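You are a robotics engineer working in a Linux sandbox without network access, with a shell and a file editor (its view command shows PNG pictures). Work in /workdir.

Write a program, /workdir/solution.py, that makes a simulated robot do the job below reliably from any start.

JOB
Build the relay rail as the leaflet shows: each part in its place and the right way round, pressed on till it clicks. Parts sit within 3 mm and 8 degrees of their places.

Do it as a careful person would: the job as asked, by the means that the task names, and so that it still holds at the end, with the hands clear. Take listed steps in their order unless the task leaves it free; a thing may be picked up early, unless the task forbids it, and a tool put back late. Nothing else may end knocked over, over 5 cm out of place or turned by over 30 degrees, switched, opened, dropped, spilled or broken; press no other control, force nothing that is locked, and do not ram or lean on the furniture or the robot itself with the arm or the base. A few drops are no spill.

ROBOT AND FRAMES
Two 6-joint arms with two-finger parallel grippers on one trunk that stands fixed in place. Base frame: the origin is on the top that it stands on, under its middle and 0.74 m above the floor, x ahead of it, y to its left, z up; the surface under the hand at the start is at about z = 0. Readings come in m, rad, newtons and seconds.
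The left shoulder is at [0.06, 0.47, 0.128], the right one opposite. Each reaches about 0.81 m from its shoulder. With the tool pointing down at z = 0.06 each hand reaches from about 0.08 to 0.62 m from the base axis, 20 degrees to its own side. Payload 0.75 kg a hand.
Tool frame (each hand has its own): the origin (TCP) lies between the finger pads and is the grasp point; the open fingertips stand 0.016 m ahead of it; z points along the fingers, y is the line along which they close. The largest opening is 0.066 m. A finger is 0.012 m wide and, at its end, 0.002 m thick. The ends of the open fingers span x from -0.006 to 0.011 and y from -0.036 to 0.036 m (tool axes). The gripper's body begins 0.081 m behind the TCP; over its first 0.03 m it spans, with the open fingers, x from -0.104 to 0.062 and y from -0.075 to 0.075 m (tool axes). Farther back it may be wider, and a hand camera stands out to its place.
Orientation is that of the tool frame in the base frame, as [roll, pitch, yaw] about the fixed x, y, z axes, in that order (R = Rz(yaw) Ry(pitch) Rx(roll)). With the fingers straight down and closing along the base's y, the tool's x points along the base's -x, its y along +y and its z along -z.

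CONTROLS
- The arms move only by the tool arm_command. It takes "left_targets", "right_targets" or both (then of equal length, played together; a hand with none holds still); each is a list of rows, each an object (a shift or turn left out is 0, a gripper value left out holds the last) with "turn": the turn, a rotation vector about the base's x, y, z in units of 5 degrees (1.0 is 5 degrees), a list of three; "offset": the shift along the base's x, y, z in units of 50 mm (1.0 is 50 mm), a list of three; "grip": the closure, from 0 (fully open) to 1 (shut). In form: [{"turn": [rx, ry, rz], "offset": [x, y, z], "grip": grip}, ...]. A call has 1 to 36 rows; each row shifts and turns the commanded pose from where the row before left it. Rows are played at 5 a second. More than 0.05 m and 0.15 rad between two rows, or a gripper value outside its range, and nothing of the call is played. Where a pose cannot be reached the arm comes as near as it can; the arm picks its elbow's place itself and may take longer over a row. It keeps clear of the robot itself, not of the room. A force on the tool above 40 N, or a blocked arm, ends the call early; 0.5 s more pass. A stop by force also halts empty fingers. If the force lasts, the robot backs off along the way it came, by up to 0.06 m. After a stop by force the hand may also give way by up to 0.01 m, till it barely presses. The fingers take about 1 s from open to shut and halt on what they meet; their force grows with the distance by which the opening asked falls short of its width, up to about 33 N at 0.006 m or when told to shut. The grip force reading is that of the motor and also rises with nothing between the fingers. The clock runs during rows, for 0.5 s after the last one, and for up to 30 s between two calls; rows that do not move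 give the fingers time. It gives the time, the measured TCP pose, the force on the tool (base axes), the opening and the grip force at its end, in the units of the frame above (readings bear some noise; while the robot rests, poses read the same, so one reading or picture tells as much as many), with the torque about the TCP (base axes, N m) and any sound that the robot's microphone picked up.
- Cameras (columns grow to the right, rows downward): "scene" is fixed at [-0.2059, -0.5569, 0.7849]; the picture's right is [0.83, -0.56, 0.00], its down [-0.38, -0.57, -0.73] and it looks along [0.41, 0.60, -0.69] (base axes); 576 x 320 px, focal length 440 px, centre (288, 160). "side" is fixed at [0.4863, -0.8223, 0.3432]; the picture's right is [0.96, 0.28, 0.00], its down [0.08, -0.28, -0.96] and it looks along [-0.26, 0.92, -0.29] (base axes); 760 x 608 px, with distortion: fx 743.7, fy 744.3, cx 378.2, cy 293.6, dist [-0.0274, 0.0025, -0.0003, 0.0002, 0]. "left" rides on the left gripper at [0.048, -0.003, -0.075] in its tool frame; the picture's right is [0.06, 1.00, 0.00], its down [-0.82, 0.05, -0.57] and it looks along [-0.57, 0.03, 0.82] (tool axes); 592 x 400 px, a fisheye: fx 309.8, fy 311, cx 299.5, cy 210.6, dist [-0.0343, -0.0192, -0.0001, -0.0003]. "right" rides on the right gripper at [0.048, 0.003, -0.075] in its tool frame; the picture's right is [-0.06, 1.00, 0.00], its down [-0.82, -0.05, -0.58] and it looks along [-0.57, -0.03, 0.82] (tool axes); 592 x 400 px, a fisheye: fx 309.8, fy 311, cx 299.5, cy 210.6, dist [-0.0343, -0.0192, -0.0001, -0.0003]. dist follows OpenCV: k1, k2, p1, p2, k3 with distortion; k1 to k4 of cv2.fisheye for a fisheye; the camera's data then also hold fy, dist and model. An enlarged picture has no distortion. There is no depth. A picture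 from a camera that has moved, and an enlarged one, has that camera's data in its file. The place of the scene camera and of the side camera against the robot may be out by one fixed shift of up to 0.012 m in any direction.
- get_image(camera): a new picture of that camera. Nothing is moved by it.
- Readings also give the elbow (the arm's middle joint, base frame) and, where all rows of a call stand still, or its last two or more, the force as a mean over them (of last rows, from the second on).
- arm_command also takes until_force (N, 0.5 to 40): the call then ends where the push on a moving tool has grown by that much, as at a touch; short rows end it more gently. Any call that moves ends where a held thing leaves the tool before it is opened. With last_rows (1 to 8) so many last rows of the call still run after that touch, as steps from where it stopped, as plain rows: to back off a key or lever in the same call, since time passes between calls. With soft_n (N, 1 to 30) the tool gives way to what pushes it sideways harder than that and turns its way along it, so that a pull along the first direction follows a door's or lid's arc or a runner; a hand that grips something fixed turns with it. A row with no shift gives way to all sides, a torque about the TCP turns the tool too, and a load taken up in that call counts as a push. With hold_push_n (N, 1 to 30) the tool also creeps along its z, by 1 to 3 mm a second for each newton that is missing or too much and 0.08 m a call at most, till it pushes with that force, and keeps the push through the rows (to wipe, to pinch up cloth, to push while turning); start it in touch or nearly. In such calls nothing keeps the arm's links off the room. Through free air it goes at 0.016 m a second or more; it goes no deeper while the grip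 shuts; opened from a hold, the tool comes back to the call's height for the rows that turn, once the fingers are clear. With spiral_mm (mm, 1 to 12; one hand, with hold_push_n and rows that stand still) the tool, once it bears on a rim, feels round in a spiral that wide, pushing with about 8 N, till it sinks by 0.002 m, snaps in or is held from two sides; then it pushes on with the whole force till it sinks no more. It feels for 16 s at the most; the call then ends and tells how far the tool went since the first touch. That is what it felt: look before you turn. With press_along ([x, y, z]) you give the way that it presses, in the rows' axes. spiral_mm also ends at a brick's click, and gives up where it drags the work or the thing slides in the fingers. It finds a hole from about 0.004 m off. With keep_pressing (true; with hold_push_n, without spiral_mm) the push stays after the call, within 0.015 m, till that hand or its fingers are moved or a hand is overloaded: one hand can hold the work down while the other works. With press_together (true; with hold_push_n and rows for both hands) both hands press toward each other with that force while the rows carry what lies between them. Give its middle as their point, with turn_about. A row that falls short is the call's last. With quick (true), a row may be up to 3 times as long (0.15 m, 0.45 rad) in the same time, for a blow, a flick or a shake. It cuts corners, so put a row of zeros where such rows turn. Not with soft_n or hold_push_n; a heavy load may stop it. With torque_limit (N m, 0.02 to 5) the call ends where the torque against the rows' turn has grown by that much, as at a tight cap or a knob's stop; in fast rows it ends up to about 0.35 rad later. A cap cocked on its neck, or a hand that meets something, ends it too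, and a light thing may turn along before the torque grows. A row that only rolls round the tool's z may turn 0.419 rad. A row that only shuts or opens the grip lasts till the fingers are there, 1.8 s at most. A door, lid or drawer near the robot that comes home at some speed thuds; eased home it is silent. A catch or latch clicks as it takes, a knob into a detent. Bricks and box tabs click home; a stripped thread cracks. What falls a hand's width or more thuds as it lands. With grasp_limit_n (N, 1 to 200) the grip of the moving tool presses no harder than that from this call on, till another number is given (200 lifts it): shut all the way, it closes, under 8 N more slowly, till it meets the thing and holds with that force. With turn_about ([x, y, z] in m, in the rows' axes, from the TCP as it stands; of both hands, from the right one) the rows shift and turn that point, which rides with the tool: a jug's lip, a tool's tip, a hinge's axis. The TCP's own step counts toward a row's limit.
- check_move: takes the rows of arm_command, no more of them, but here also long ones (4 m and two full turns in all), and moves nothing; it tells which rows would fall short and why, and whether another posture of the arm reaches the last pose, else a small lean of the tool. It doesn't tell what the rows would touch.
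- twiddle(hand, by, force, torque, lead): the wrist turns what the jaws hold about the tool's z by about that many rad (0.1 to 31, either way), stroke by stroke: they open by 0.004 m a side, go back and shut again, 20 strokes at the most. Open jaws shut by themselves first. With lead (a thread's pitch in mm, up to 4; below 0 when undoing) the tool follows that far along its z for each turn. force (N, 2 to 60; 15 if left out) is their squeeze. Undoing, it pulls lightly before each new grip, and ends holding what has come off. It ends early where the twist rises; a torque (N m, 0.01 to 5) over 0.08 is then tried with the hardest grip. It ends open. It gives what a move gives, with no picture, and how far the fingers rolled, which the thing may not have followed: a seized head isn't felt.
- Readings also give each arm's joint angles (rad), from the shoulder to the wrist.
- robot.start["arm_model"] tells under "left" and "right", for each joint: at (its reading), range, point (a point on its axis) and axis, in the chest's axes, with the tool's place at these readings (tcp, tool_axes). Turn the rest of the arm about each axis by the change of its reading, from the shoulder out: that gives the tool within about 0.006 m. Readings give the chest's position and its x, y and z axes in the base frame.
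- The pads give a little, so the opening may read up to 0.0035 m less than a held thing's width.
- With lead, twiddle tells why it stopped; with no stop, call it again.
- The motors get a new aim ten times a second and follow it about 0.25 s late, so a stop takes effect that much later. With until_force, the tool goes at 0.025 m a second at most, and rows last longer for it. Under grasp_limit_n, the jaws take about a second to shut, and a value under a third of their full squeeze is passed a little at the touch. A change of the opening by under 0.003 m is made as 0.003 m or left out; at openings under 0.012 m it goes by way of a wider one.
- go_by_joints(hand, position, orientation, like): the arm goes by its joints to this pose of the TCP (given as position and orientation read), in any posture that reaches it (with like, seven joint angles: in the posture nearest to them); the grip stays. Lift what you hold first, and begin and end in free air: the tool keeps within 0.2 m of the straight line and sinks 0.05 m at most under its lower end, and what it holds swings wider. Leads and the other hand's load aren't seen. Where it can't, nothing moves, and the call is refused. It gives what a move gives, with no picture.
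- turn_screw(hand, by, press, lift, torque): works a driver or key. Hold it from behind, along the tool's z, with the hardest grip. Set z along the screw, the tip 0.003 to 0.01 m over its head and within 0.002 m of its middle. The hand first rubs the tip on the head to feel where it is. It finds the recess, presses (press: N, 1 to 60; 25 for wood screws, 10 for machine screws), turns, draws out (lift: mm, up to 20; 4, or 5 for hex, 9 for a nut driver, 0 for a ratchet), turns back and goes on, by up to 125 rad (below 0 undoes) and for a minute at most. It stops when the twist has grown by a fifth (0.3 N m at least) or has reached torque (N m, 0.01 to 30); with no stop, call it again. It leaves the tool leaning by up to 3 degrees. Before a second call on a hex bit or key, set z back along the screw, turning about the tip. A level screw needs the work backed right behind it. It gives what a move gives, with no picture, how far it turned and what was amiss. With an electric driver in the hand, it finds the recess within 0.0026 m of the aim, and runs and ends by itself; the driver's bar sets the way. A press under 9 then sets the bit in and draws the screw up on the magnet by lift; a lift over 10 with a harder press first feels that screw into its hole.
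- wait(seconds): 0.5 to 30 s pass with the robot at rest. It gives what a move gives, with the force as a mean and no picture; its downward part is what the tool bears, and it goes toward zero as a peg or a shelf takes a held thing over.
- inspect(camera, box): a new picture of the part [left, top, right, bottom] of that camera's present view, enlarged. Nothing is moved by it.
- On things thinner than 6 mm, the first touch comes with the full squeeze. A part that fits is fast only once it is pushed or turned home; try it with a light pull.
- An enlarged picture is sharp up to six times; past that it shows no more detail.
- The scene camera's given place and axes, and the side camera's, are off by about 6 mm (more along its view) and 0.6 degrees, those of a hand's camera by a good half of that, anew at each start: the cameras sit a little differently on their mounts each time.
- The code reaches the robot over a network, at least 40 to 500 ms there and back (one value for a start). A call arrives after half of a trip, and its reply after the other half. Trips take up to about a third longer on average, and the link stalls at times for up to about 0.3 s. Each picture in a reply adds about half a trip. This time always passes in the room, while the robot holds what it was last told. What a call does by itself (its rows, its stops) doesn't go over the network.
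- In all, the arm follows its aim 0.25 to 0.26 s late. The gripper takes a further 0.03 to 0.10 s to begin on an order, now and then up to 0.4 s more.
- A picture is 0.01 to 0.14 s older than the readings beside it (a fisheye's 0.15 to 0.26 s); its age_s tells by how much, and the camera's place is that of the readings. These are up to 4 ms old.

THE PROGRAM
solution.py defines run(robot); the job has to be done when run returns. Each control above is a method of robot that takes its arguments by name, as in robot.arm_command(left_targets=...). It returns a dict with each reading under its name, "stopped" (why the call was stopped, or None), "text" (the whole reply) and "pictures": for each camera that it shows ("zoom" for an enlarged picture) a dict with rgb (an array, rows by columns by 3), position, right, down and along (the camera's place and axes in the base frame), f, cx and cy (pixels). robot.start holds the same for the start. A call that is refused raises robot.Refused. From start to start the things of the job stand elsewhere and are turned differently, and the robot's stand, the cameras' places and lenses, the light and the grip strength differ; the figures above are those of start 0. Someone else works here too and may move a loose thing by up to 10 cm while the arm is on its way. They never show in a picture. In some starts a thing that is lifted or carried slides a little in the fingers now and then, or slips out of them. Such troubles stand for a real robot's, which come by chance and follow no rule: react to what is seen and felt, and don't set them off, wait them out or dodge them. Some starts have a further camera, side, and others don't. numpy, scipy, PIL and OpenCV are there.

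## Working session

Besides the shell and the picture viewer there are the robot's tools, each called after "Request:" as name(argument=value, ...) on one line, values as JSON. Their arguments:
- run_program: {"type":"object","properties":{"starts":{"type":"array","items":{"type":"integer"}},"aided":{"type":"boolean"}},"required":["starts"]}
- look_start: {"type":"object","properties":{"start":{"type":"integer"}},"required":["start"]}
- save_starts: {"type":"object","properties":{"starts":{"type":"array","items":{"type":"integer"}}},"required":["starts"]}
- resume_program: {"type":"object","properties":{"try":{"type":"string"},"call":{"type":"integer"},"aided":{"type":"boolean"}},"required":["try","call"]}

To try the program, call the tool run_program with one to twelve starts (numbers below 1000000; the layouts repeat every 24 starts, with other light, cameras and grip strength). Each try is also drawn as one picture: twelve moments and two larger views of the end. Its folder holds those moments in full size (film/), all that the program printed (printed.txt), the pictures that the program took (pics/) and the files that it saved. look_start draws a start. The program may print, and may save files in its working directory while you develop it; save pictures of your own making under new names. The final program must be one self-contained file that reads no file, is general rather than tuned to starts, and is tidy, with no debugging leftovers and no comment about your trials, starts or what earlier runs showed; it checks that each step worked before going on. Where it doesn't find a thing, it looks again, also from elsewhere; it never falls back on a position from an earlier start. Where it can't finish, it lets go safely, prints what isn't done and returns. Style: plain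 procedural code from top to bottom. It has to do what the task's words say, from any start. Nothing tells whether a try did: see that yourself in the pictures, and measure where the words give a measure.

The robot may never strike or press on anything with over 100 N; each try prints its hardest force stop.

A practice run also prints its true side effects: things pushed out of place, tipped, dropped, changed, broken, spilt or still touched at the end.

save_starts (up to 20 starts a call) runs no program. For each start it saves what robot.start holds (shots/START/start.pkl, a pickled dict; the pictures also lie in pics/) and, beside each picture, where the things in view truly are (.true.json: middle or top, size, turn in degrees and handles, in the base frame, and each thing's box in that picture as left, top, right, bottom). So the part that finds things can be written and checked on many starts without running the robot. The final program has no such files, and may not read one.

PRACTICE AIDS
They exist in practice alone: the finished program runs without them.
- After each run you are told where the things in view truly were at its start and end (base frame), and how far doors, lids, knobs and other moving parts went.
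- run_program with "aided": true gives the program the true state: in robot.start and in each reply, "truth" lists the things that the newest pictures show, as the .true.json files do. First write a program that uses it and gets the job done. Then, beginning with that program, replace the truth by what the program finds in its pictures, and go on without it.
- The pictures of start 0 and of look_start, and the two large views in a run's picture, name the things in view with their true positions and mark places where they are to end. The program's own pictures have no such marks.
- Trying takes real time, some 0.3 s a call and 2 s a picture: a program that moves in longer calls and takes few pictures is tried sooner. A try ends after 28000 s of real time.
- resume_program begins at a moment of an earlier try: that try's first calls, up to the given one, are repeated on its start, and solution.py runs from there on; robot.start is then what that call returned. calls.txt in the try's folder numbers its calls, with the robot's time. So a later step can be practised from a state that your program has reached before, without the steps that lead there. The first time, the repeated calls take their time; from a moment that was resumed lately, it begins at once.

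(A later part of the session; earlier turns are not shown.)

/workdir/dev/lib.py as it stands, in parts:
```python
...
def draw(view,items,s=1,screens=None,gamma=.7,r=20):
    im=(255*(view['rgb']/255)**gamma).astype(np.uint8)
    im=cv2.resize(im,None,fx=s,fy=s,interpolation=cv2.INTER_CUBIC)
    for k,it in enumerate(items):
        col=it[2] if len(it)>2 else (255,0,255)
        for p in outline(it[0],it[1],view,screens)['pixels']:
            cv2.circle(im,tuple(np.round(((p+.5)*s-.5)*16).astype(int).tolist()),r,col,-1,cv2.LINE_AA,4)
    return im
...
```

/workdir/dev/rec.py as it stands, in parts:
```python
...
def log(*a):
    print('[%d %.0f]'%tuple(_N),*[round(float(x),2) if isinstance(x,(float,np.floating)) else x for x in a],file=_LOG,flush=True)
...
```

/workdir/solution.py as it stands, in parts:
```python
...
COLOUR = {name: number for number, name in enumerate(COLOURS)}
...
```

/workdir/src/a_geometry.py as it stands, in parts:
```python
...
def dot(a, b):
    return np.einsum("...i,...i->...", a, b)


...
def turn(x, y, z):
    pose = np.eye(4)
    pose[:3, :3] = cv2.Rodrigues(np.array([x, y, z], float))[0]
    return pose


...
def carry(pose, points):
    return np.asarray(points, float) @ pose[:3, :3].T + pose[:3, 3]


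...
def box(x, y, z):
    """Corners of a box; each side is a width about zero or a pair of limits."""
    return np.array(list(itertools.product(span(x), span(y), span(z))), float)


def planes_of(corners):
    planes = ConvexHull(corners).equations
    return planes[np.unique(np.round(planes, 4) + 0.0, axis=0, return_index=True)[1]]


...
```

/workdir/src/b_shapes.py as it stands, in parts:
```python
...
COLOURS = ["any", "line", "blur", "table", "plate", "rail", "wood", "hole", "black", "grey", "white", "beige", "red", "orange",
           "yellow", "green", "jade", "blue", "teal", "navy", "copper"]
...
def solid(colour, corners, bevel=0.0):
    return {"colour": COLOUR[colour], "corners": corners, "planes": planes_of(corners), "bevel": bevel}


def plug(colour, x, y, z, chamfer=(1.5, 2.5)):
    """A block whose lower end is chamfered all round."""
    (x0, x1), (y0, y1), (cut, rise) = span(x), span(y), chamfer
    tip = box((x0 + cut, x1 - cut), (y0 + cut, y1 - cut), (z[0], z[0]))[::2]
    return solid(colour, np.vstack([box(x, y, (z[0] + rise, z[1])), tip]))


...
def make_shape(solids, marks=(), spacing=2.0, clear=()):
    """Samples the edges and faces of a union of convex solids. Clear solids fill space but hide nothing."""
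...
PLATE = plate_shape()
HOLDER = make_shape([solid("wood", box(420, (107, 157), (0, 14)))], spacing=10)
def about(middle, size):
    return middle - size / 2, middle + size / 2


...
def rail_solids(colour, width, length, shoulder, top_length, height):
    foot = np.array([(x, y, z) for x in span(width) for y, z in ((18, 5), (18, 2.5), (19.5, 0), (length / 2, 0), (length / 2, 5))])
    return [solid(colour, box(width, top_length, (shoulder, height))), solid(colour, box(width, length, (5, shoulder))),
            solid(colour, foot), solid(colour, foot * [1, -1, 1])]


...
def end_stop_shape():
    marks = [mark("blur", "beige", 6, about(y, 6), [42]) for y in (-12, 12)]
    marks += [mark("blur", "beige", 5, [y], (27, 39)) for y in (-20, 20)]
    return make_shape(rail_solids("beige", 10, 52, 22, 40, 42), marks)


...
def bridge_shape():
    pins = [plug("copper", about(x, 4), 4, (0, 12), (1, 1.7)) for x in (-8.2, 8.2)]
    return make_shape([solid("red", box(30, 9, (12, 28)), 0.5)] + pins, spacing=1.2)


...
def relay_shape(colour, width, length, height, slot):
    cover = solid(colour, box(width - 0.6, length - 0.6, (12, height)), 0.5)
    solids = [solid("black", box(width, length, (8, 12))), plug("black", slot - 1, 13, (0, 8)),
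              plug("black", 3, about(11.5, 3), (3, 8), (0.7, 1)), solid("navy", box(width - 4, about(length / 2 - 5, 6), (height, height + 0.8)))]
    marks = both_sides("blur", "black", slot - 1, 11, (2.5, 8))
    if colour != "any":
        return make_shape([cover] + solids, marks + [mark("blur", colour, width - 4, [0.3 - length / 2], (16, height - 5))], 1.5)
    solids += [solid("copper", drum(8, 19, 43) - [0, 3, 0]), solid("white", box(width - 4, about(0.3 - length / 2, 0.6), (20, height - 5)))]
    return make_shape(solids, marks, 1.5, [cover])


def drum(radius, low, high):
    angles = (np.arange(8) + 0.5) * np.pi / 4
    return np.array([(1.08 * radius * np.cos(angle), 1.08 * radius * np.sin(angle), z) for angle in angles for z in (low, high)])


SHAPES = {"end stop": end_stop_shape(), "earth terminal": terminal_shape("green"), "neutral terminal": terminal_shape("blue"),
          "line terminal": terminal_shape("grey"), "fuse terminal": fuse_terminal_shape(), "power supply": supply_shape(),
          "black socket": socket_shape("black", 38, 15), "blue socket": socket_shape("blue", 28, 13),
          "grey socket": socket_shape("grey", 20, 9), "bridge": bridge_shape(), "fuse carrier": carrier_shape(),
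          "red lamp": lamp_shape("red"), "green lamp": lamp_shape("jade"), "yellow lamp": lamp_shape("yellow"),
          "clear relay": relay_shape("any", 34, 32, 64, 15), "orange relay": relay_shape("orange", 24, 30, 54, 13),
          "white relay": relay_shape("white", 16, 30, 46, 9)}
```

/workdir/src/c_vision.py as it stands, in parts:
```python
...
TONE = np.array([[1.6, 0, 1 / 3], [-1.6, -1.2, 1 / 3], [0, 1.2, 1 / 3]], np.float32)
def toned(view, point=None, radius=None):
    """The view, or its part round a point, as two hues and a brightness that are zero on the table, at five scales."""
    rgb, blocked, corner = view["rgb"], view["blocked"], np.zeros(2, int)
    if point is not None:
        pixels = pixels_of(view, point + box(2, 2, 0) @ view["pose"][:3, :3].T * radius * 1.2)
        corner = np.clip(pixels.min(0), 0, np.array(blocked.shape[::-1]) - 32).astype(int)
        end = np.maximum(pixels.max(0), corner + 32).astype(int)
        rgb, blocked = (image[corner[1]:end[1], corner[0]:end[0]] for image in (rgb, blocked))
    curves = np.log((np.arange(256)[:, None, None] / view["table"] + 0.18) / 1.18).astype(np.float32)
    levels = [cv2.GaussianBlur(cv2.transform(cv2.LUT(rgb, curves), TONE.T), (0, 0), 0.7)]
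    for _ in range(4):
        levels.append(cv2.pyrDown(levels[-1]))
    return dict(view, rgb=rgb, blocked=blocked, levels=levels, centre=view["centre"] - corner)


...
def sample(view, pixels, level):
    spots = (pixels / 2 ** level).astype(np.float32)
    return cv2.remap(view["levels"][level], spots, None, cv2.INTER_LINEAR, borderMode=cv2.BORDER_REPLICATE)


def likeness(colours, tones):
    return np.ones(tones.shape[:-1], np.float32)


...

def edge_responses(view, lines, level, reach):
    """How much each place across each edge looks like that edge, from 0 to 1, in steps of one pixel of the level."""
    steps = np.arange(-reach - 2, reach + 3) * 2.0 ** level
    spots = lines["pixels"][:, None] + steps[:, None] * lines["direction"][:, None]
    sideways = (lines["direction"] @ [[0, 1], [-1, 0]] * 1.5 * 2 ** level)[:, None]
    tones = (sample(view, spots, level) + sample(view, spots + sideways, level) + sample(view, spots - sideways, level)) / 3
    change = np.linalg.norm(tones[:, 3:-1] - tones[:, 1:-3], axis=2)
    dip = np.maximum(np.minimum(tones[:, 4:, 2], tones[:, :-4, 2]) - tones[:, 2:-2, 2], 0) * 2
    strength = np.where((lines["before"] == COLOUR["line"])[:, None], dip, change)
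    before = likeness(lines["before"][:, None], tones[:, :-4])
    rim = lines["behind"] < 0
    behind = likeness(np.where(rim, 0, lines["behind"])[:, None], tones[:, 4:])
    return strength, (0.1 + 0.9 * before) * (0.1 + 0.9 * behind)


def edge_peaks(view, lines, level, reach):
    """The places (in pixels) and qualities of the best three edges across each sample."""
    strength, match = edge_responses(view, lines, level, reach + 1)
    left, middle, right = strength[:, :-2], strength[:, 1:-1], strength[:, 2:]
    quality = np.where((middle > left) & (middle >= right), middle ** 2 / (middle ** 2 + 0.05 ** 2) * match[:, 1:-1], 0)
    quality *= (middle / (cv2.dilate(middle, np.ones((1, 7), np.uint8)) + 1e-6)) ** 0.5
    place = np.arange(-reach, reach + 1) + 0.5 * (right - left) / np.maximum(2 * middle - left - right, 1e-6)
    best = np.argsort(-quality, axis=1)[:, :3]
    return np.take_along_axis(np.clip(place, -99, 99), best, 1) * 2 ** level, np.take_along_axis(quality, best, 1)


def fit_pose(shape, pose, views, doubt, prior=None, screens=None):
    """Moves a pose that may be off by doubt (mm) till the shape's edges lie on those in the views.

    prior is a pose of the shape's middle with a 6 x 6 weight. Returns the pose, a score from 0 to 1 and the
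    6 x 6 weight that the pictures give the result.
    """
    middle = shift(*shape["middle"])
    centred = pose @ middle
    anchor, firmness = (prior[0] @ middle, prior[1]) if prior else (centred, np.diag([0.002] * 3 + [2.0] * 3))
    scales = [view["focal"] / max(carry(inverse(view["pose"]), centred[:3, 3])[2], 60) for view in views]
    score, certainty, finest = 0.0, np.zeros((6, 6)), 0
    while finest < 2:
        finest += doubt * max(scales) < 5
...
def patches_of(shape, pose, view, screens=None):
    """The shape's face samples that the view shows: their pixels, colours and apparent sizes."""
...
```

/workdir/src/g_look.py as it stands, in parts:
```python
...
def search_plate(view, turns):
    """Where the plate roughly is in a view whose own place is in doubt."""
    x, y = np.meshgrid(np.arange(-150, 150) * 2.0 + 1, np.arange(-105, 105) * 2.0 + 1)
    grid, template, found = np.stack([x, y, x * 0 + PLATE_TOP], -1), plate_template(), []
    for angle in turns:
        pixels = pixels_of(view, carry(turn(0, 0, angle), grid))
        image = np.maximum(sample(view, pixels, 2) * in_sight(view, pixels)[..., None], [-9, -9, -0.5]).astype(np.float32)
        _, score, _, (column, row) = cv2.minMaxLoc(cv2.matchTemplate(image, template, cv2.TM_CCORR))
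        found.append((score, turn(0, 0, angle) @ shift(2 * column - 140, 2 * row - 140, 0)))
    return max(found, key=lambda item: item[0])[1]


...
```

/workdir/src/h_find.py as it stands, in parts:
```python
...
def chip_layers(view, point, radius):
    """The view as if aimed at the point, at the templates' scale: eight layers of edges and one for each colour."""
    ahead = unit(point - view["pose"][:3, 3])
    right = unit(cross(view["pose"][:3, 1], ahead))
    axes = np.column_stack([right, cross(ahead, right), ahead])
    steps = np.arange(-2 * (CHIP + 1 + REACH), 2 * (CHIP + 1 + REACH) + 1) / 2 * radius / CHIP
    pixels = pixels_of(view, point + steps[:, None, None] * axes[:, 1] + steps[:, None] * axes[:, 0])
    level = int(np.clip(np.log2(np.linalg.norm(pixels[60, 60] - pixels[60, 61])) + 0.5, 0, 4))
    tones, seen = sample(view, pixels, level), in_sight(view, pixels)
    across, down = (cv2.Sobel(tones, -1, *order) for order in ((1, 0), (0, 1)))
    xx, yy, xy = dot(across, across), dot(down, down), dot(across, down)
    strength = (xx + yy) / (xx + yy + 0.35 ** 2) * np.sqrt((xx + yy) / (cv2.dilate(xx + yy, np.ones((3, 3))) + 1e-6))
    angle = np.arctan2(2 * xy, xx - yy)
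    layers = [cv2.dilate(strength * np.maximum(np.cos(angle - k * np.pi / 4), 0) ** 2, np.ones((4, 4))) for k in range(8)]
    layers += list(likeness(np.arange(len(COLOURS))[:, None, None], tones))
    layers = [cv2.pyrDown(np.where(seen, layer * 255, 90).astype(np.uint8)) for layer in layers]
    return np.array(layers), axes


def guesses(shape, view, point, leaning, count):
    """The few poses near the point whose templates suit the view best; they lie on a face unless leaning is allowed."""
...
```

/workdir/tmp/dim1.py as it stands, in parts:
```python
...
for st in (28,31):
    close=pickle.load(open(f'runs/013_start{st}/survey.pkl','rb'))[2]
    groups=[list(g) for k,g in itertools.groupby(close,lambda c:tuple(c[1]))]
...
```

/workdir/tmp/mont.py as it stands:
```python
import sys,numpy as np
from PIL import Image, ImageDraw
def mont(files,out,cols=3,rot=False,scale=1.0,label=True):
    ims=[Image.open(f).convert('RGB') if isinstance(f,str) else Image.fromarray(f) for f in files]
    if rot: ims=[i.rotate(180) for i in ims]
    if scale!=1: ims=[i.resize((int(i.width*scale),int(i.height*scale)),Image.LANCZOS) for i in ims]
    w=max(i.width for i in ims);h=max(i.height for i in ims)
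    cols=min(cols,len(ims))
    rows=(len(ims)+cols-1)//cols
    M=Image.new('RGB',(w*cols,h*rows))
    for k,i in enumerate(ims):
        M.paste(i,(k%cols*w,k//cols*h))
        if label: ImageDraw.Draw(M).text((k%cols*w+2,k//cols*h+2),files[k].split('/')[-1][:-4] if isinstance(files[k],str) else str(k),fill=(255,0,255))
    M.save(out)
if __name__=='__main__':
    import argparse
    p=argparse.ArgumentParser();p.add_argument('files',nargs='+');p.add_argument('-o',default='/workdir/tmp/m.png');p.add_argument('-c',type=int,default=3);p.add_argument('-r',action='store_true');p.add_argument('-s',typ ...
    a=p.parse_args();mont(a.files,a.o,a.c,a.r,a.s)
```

```bash
cd /workdir && python - <<'E'
s=open('/workdir/src/c_vision.py').read()
s=s.replace('''as two hues and a brightness that are zero on the table, at five scales."""''','''at five scales and with its colours as shares of the table's."""''')
s=s.replace('''    curves = np.log((np.arange(256)[:, None, None] / view["table"] + 0.18) / 1.18).astype(np.float32)
    levels = [cv2.GaussianBlur(cv2.transform(cv2.LUT(rgb, curves), TONE.T), (0, 0), 0.7)]
''','''    curves = ((np.arange(256)[:, None, None] / view["table"] + 0.18) / 1.18).astype(np.float32)
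    levels = [cv2.GaussianBlur(cv2.LUT(rgb, curves), (0, 0), 0.7)]
''')
s=s.replace('''def likeness(''','''def tones_of(shares):
    """Two hues and a brightness, all zero on the table top."""
    return np.log(shares) @ TONE


def likeness(''')
a=s.index('def edge_responses');b=s.index('def fit_pose')
s=s[:a]+'''def edge_peaks(view, lines, level, reach):
    """The places (in pixels) and qualities of the best three edges across each sample."""
    steps = np.arange(-reach - 3, reach + 4) * 2.0 ** level
    spots = lines["pixels"][:, None] + steps[:, None] * lines["direction"][:, None]
    sideways = (lines["direction"] @ [[0, 1], [-1, 0]] * 1.5 * 2 ** level)[:, None]
    shares = (sample(view, spots, level) + sample(view, spots + sideways, level) + sample(view, spots - sideways, level)) / 3
    plain, tones = shares @ TONE, tones_of(shares)
    change, contrast = plain[:, 3:-1] - plain[:, 1:-3], tones[:, 4:-2] - tones[:, 2:-4]
    dip = np.maximum(np.minimum(plain[:, 4:, 2], plain[:, :-4, 2]) - plain[:, 2:-2, 2], 0) * 1.5
    drawn = (lines["before"] == COLOUR["line"])[:, None]
    strength = np.where(drawn, dip, np.sqrt(dot(change, change)))
    left, middle, right = strength[:, :-2], strength[:, 1:-1], strength[:, 2:]
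    contrast = np.where(drawn, middle ** 2, dot(contrast, contrast))
    quality = ((middle > left) & (middle >= right)) * contrast / (contrast + 0.05 ** 2)
    quality *= np.sqrt(middle / (cv2.dilate(middle, np.ones((1, 7), np.uint8)) + 1e-6))
    quality *= 0.1 + 0.9 * likeness(lines["before"][:, None], tones[:, :-6])
    quality *= 0.1 + 0.9 * likeness(np.maximum(lines["behind"], 0)[:, None], tones[:, 6:])
    place = np.arange(-reach, reach + 1) + 0.5 * (right - left) / np.maximum(2 * middle - left - right, 1e-6)
    best = np.argsort(-quality, axis=1)[:, :3]
    return np.take_along_axis(np.clip(place, -99, 99), best, 1) * 2 ** level, np.take_along_axis(quality, best, 1)


'''+s[b:]
open('/workdir/src/c_vision.py','w').write(s)
s=open('/workdir/src/g_look.py').read()
s=s.replace("np.maximum(sample(view, pixels, 2) *","np.maximum(tones_of(sample(view, pixels, 2)) *")
open('/workdir/src/g_look.py','w').write(s)
s=open('/workdir/src/h_find.py').read()
s=s.replace("tones, seen = sample(view, pixels, level),","tones, seen = tones_of(sample(view, pixels, level)),")
open('/workdir/src/h_find.py','w').write(s)
E
cat > tmp/dim2.py <<'E'
import sys;sys.path.insert(0,"/workdir/dev")
from lib import *
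D=pickle.load(open('tmp/close.pkl','rb'))
def tune(names,f,x,regress=False):
    I=[[P,[toned(v) for v in V]] for n,P,V in D if n in names];x=np.array(x,float)
    def ev(x,d):
        S=f(*x);r=[fit_pose(S,P,V,d) for P,V in I];return np.mean([a[1] for a in r]),r
    for step in ((3,2,1,1,.5,.25) if regress else (1,.5,.25)):
        if regress and step>=1:
            S=f(*x)
            for it in I:
                res=[fit_pose(S,it[0],it[1],3)]+[fit_pose(S,fit_pose(S,P@F,it[1],6)[0],it[1],3) for v in it[1][:3] for sc,P in guesses(S,v,carry(it[0],S['middle']),True,2) for F in (np.eye(4),turn(0,0,np.pi))]
                it[0]=max(res,key=lambda r:r[1])[0]
        for k in range(len(x)):
            c=[(ev(x+np.eye(len(x))[k]*s*step,1+2*step),s) for s in (0,-1,1)]
            (sc,r),s=max(c,key=lambda a:a[0][0]);x[k]+=s*step
            for it,a in zip(I,r): it[0]=a[0]
    S=f(*x);print(names,x,round(sc,2),[(carry(P,S['corners'])[:,2].min().round(1).item(),P[2,:3].round(2).tolist()) for P,V in I],flush=True)
if __name__=='__main__':
  if sys.argv[1]=='a':
    tune(['white relay'],lambda *a:relay_shape('white',*a),[16,30,46,9],1)
    tune(['orange relay'],lambda *a:relay_shape('orange',*a),[24,30,52,13],1)
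    tune(['clear relay'],lambda *a:relay_shape('any',*a),[34,30,60,15],1)
  else:
    R=lambda *a:make_shape(rail_solids('grey',*a))
    tune(['end stop'],R,[10,52,22,40,42]);tune(['earth terminal','neutral terminal'],R,[16,60,34,46,56]);tune(['fuse terminal'],R,[18,66,26,44,46]);tune(['power supply'],R,[36,84,38,45,60]);tune(['blue socket'],R,[28,80,20,53,32]);tune(['black socket'],R,[38,80,20,53,32]);tune(['grey socket'],R,[20,80,20,53,32])
    tune(['fuse carrier'],lambda a,b,c,d,e,f:make_shape([solid("yellow", box(a, b, (c, d)), 0.5), plug("yellow", e, f, (0, c))], spacing=1.4),[16,34,10,36,10,26])
    tune(['green lamp','yellow lamp'],lambda a,b,c,d,e,f:make_shape([solid("yellow", box(a, b, (c, d)), 0.5), plug("yellow", e, f, (0, c),(1.2,2))], spacing=1.),[15,10,8,29,9,5])
    tune(['bridge'],lambda a,b,c,d,e,f:make_shape([solid("red", box(a, b, (c, d)), 0.5)]+[plug("copper", about(x, e), e, (0, c), (1, 1.7)) for x in (-f, f)], spacing=1.),[30,9,12,28,4,8.2])
E
python tmp/dim2.py a & python tmp/dim2.py b; wait
```

```text
['end stop'] [ 9.5  51.5  20.25 39.5  41.75] 0.69 [(0.1, [-0.01, -0.0, 1.0]), (-0.2, [0.0, 0.0, 1.0]), (0.3, [-0.0, -0.01, 1.0]), (1.6, [0.01, -0.0, 1.0])]
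['earth terminal', 'neutral terminal'] [14.75 59.75 33.75 45.75 55.75] 0.75 [(1.1, [1.0, 0.01, -0.01]), (1.3, [1.0, 0.0, -0.01]), (1.3, [1.0, 0.01, -0.0]), (0.5, [1.0, -0.0, -0.01])]
['fuse terminal'] [17.   65.75 26.   43.75 46.  ] 0.71 [(0.2, [1.0, 0.02, 0.01]), (1.3, [1.0, 0.01, -0.01])]
['power supply'] [35.5  83.75 37.75 44.75 59.75] 0.63 [(0.9, [1.0, -0.0, -0.0]), (-0.0, [1.0, -0.0, 0.0])]
['blue socket'] [27.75 79.75 20.   52.5  32.  ] 0.75 [(-0.5, [0.0, -0.0, 1.0]), (-0.2, [0.01, -0.0, 1.0])]
['black socket'] [37.75 79.5  20.   52.75 32.  ] 0.75 [(-1.3, [0.0, 0.0, 1.0]), (-0.7, [0.0, 0.0, 1.0])]
['grey socket'] [19.75 80.   19.75 52.75 31.75] 0.58 [(-0.1, [1.0, 0.0, -0.02]), (-0.6, [1.0, -0.0, 0.01])]
['white relay'] [11.5  30.   43.25 11.5 ] 0.6 [(2.2, [1.0, -0.02, 0.0]), (2.0, [1.0, -0.01, 0.01])]
['fuse carrier'] [16.25 33.5  10.75 36.    9.25 26.  ] 0.76 [(-0.6, [1.0, -0.0, -0.02]), (-0.5, [-1.0, -0.01, -0.02])]
['green lamp', 'yellow lamp'] [14.75  9.25  6.75 28.5   9.    4.75] 0.75 [(-0.4, [0.0, 1.0, 0.0]), (0.9, [0.01, -1.0, 0.0]), (1.1, [-0.04, -1.0, -0.0]), (0.2, [-0.05, -1.0, -0.0])]
['bridge'] [29.75  8.   12.25 28.    4.75  8.2 ] 0.85 [(0.7, [-0.0, -1.0, -0.02]), (0.4, [-0.0, 1.0, -0.01])]
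['orange relay'] [22.25 28.25 47.   11.25] 0.64 [(9.4, [-0.0, 0.0, 1.0]), (-0.7, [1.0, 0.01, 0.03])]
['clear relay'] [33.75 34.25 57.75 14.25] 0.5 [(-0.1, [1.0, -0.01, 0.01]), (-0.3, [0.97, -0.26, 0.0])]
```

```bash
cd /workdir && sed -i 's/"any", 34, 32, 64, 15/"any", 34, 34, 58, 15/; s/"orange", 24, 30, 54, 13/"orange", 22, 28, 47, 13/; s/"white", 16, 30, 46, 9/"white", 14, 30, 43, 9/; s/"beige", 10, 52, 22, 40, 42/"beige", 10, 52, 20.2, 40, 42/' src/b_shapes.py && cat > tmp/dim3.py <<'E'
import sys;sys.path.insert(0,"/workdir/dev")
from lib import *
D=pickle.load(open('tmp/close.pkl','rb'));ims=[]
for i,(n,P,V) in enumerate(D):
    if 'relay' not in n: continue
    S=SHAPES[n];T=[toned(v) for v in V]
    res=[fit_pose(S,fit_pose(S,P@F,T,6)[0],T,3) for v in T[:3] for sc,P in guesses(S,v,carry(P,S['middle']),True,3) for F in (np.eye(4),turn(0,0,np.pi))]
    P=max(res,key=lambda r:r[1])[0];D[i]=(n,P,V)
    for k in {10:(0,4),11:(0,3),12:(0,1,2,3),28:(0,1),29:(1,2),30:()}[i]:
        v=toned(V[k],carry(P,S['middle']),np.linalg.norm(S['size'])*.42);ims.append(cv2.resize(draw(v,[(S,P)],2,r=26),(440,440),interpolation=cv2.INTER_AREA))
pickle.dump(D,open('tmp/close.pkl','wb'))
mont(ims,'tmp/m.png',4)
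E
python tmp/dim3.py
```

```text
Traceback (most recent call last):
  File "/workdir/tmp/dim3.py", line 7, in <module>
    res=[fit_pose(S,fit_pose(S,P@F,T,6)[0],T,3) for v in T[:3] for sc,P in guesses(S,v,carry(P,S['middle']),True,3) for F in (np.eye(4),turn(0,0,np.pi))]
                                                                                             ^
UnboundLocalError: cannot access local variable 'P' where it is not associated with a value
```

View /workdir/tmp/m.png

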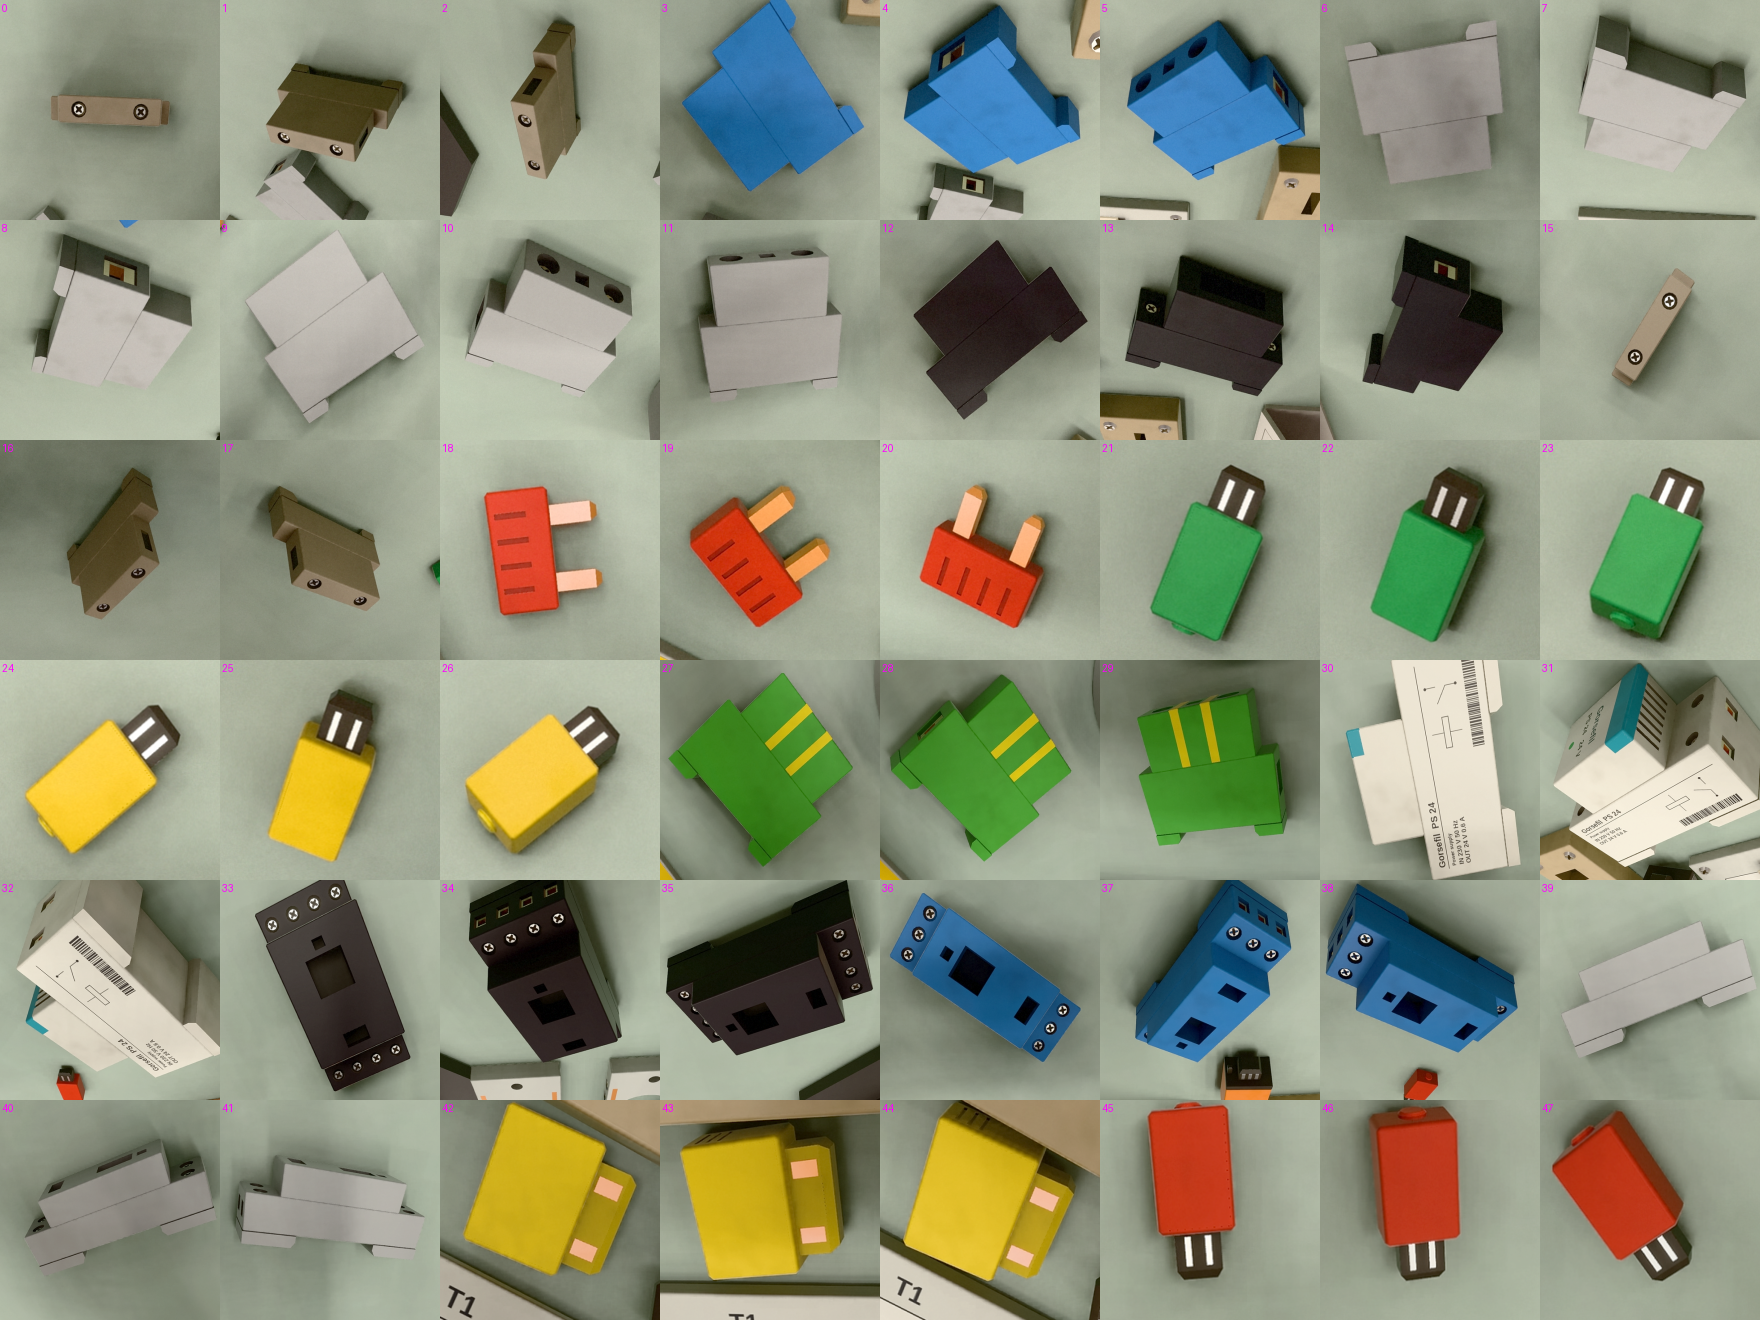

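```bash
cd /workdir && rm tmp/m.png; sed -i 's/fit_pose(S,P@F,T,6)/fit_pose(S,Q@F,T,6)/; s/for sc,P in guesses/for sc,Q in guesses/' tmp/dim3.py && python tmp/dim3.py
```

```text
(no output)
```

View /workdir/tmp/m.png

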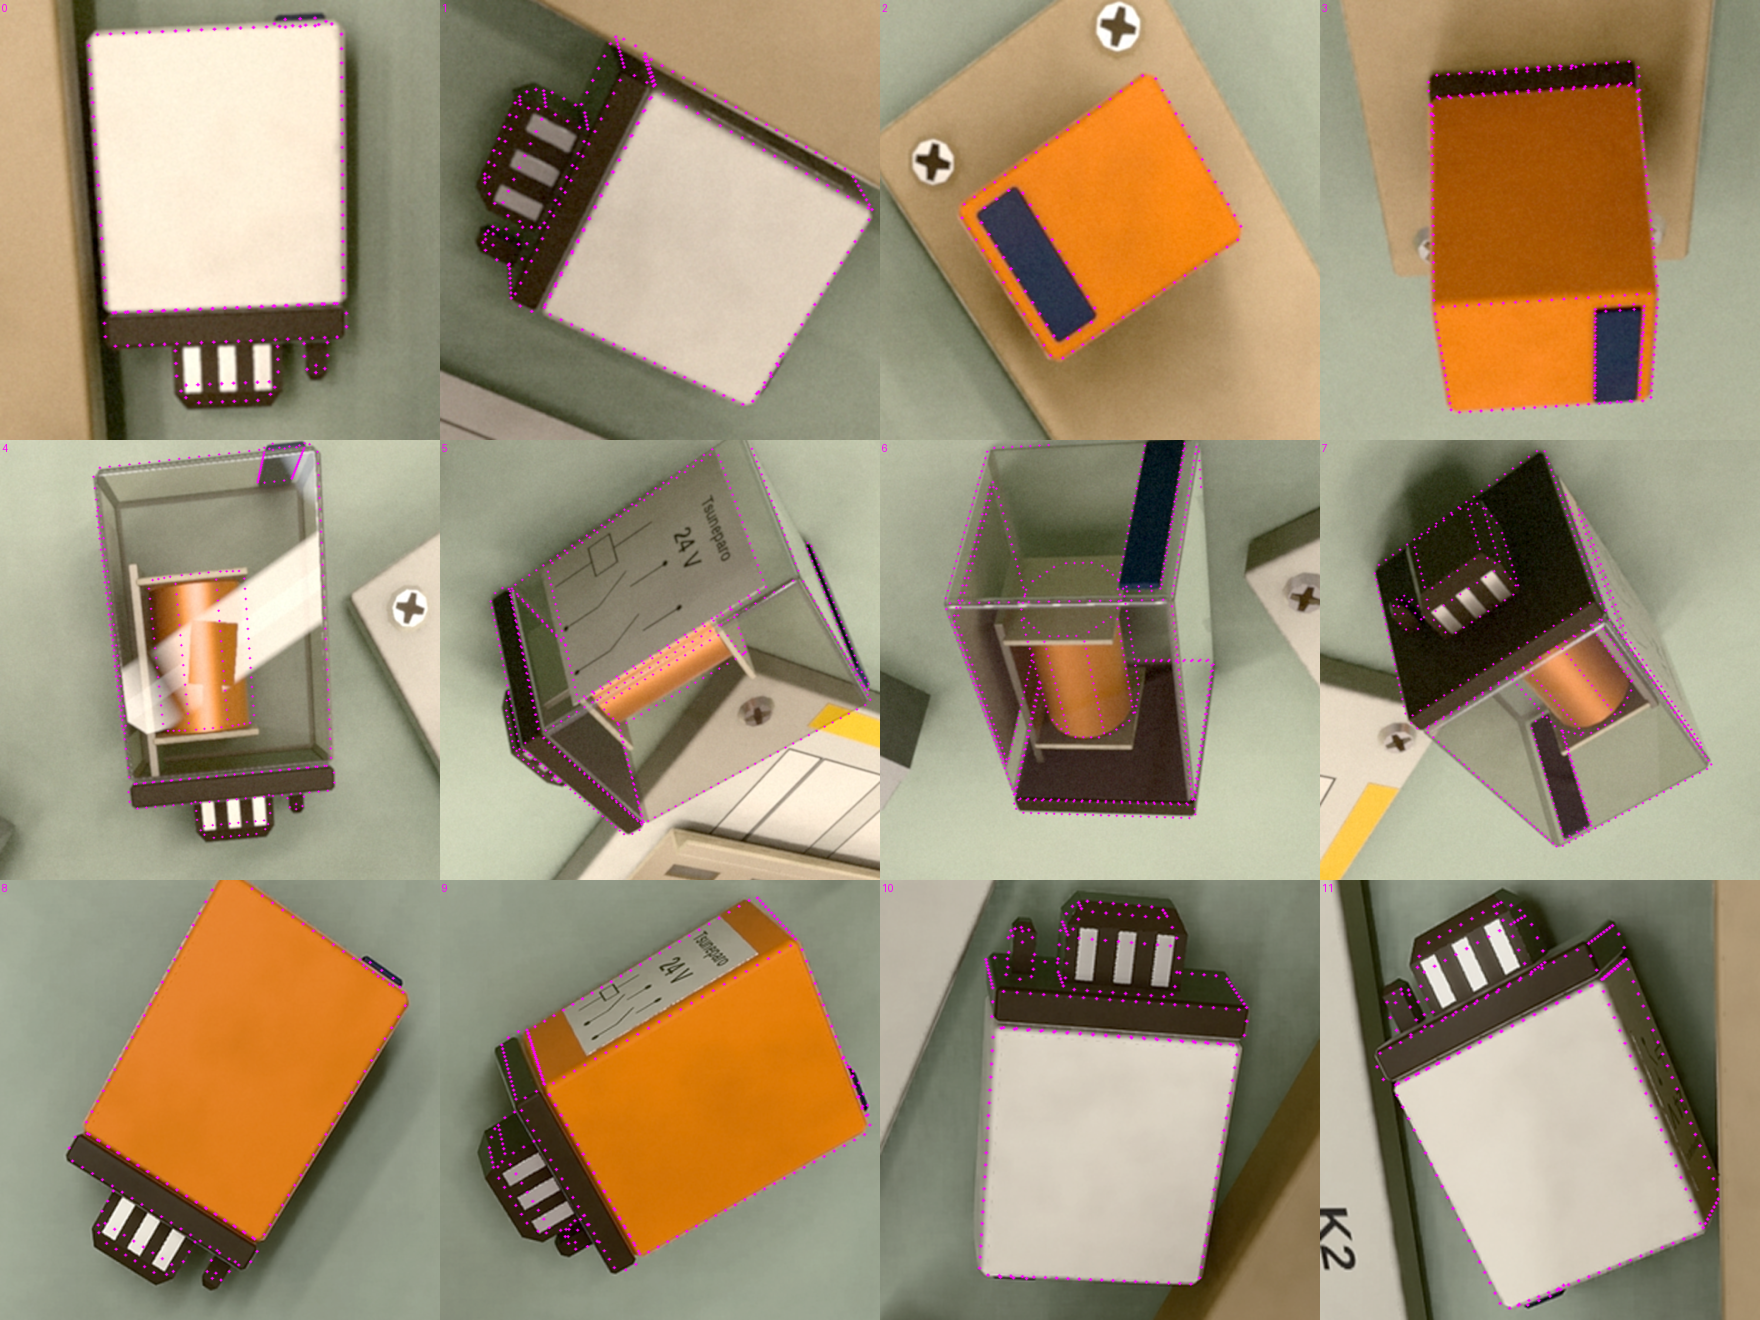

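```bash
cd /workdir && python - <<'E'
s=open('/workdir/src/b_shapes.py').read()
s=s.replace('"any", 34, 34, 58, 15','"any", 34, 34, 57, 15').replace('"white", 14, 30, 43, 9','"white", 15, 30, 43, 9').replace('(12, height)), 0.5)','(12, height)), 0.8)').replace('height + 0.8','height + 1').replace('drum(8, 19, 43) - [0, 3, 0]','drum(8.6, 18, 44) - [0, 4, 0]').replace('box(width - 4, about(0.3 - length / 2, 0.6), (20, height - 5))','box(width - 5, about(0.3 - length / 2, 0.6), (19.5, 52.5))')
s=s.replace('''    return [solid(colour, box(width, top_length, (shoulder, height))), solid(colour, box(width, length, (5, shoulder))),
            solid(colour, foot), solid(colour, foot * [1, -1, 1])]''','''    pieces = box(width, top_length, (shoulder, height)), box(width, length, (5, shoulder)), foot, foot * [1, -1, 1]
    return [solid(colour, corners, 0.3) for corners in pieces]''')
s=s.replace('about(x, 4), 4, (0, 12)','about(x, 4.5), 4.5, (0, 12)')
open('/workdir/src/b_shapes.py','w').write(s)
E
cat > tmp/col1.py <<'E'
import sys;sys.path.insert(0,"/workdir/dev")
from lib import *
from collections import defaultdict
def gather(items):
    C=defaultdict(list)
    for S,P,V,scr in items:
        for v in V:
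            px,ti,ar=patches_of(S,P,v,scr)
            if len(px)<3: continue
            v=toned(v,carry(P,S['middle']),np.linalg.norm(S['size'])/2);px,ti,ar=patches_of(S,P,v,scr)
            if len(px)<3: continue
            t=tones_of(sample(v,px[None],0))[0]
            for c in set(ti): m=np.flatnonzero((ti==c)&(np.random.rand(len(ar))<ar));C[COLOURS[c]].append(t[np.random.permutation(m)[:60]])
    return {k:np.vstack(v) for k,v in C.items() if k not in('any','blur')}
def plot(C):
    pal={'grey':(130,130,130),'white':(255,255,255),'black':(160,60,160),'hole':(255,0,255),'beige':(190,150,90),'red':(255,0,0),'orange':(255,130,0),'yellow':(255,255,0),'green':(90,200,0),'jade':(0,200,120),'blue':(40,120,255),'teal':(0,230,230),'navy':(90,90,200),'copper':(255,170,150),'table':(120,200,120),'plate':(255,200,200),'rail':(120,120,255),'wood':(200,120,30)}
    ims=[]
    for a,b,(x0,x1),(y0,y1) in ((0,1,(-2.6,3),(-2.6,1)),(0,2,(-2.6,3),(-2,1)),(0,2,(-.4,.8),(-2,1)),(1,2,(-.8,.4),(-2,1))):
        im=np.zeros((520,780,3),np.uint8);f=lambda x,y:(int((x-x0)/(x1-x0)*780),int((y1-y)/(y1-y0)*520));st=.5 if x1-x0>2 else .1
        for x in np.arange(np.ceil(x0/st),x1/st)*st: cv2.line(im,f(x,y0),f(x,y1),(50,50,50));cv2.putText(im,'%.1f'%x,(f(x,0)[0],515),0,.4,(200,200,200))
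        for y in np.arange(np.ceil(y0*2),y1*2)/2: cv2.line(im,f(x0,y),f(x1,y),(50,50,50));cv2.putText(im,'%.1f'%y,(0,f(0,y)[1]),0,.4,(200,200,200))
        pts=[(p,k) for k,t in C.items() for p in t[np.random.permutation(len(t))[:900]]]
        for i in np.random.permutation(len(pts)): p,k=pts[i];cv2.circle(im,f(p[a],p[b]),1,pal[k],-1)
        ims.append(im)
    mont(ims,'tmp/m.png',2)
if __name__=='__main__':
    D=pickle.load(open('tmp/close.pkl','rb'));I=[(SHAPES[n],P,V,None) for k,(n,P,V) in enumerate(D) if k!=9]
    for st in (0,1,13,15,28,31):
        arms,V,_,B=pickle.load(open(f'runs/013_start{st}/survey.pkl','rb'))
        I+=[(PLATE,np.eye(4),V,None),(HOLDER,np.eye(4),V,None),(make_shape([solid('table',box(900,300,(-1,0)))],spacing=8),np.eye(4),V,np.array([planes_of(box(440,(-65,165),(0,14)))]))]
    C=gather(I);t=C['table'];C['table']=t[np.abs(t[:,:2]).max(1)<.13];plot(C)
    for k,t in C.items():
        c=np.polyfit(t[:,2],t[:,:2],1);lo,hi=np.percentile(t[:,2],[3,97]);print(k,len(t),np.r_[c[0]*lo+c[1],lo],np.r_[c[0]*hi+c[1],hi],np.median(np.abs(t[:,:2]-t[:,2:]*c[0]-c[1]),0))
E
python tmp/col1.py
```

```text
beige 493 [ 0.24 -0.67 -1.25] [ 0.33 -0.08 -0.11] [0.04 0.05]
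yellow 1187 [ 0.35 -1.99 -0.81] [ 0.45 -1.29  0.03] [0.06 0.35]
green 360 [-1.23 -1.58 -0.93] [-1.02 -1.07 -0.4 ] [0.08 0.1 ]
blue 720 [-1.16  0.53 -1.23] [-1.2   0.63 -0.28] [0.16 0.05]
grey 1080 [ 0.01 -0.18 -1.11] [0.12 0.11 0.19] [0.02 0.01]
black 1523 [ 0.21 -0.17 -1.8 ] [ 0.29 -0.03 -0.46] [0.1  0.13]
red 540 [ 2.11 -0.55 -1.11] [ 2.07 -0.42 -0.62] [0.11 0.07]
copper 464 [ 0.71 -0.71 -1.31] [ 0.58 -0.22  0.39] [0.25 0.27]
navy 208 [ 0.05  0.17 -1.68] [ 0.24 -0.09  0.08] [0.25 0.23]
white 1319 [ 0.27 -0.27 -1.04] [0.06 0.25 0.64] [0.07 0.06]
orange 587 [ 1.13 -1.19 -1.03] [ 1.08 -1.5  -0.3 ] [0.06 0.21]
teal 16 [-1.68  0.16 -0.99] [-1.31  0.25 -0.31] [0.26 0.02]
hole 132 [ 0.05  0.06 -1.88] [-0.22  0.28 -1.06] [0.1  0.16]
jade 360 [-1.25 -0.83 -1.28] [-1.55 -0.72 -0.55] [0.13 0.03]
plate 2333 [ 0.06 -0.25 -0.72] [0.17 0.11 0.43] [0.02 0.02]
rail 2321 [ 0.3  -0.22 -0.21] [0.13 0.12 0.51] [0.04 0.03]
wood 701 [ 0.4  -0.49 -0.94] [ 0.32 -0.11  0.17] [0.02 0.02]
table 5365 [-0.   -0.03 -0.37] [-0.    0.01  0.2 ] [0.01 0.01]
```

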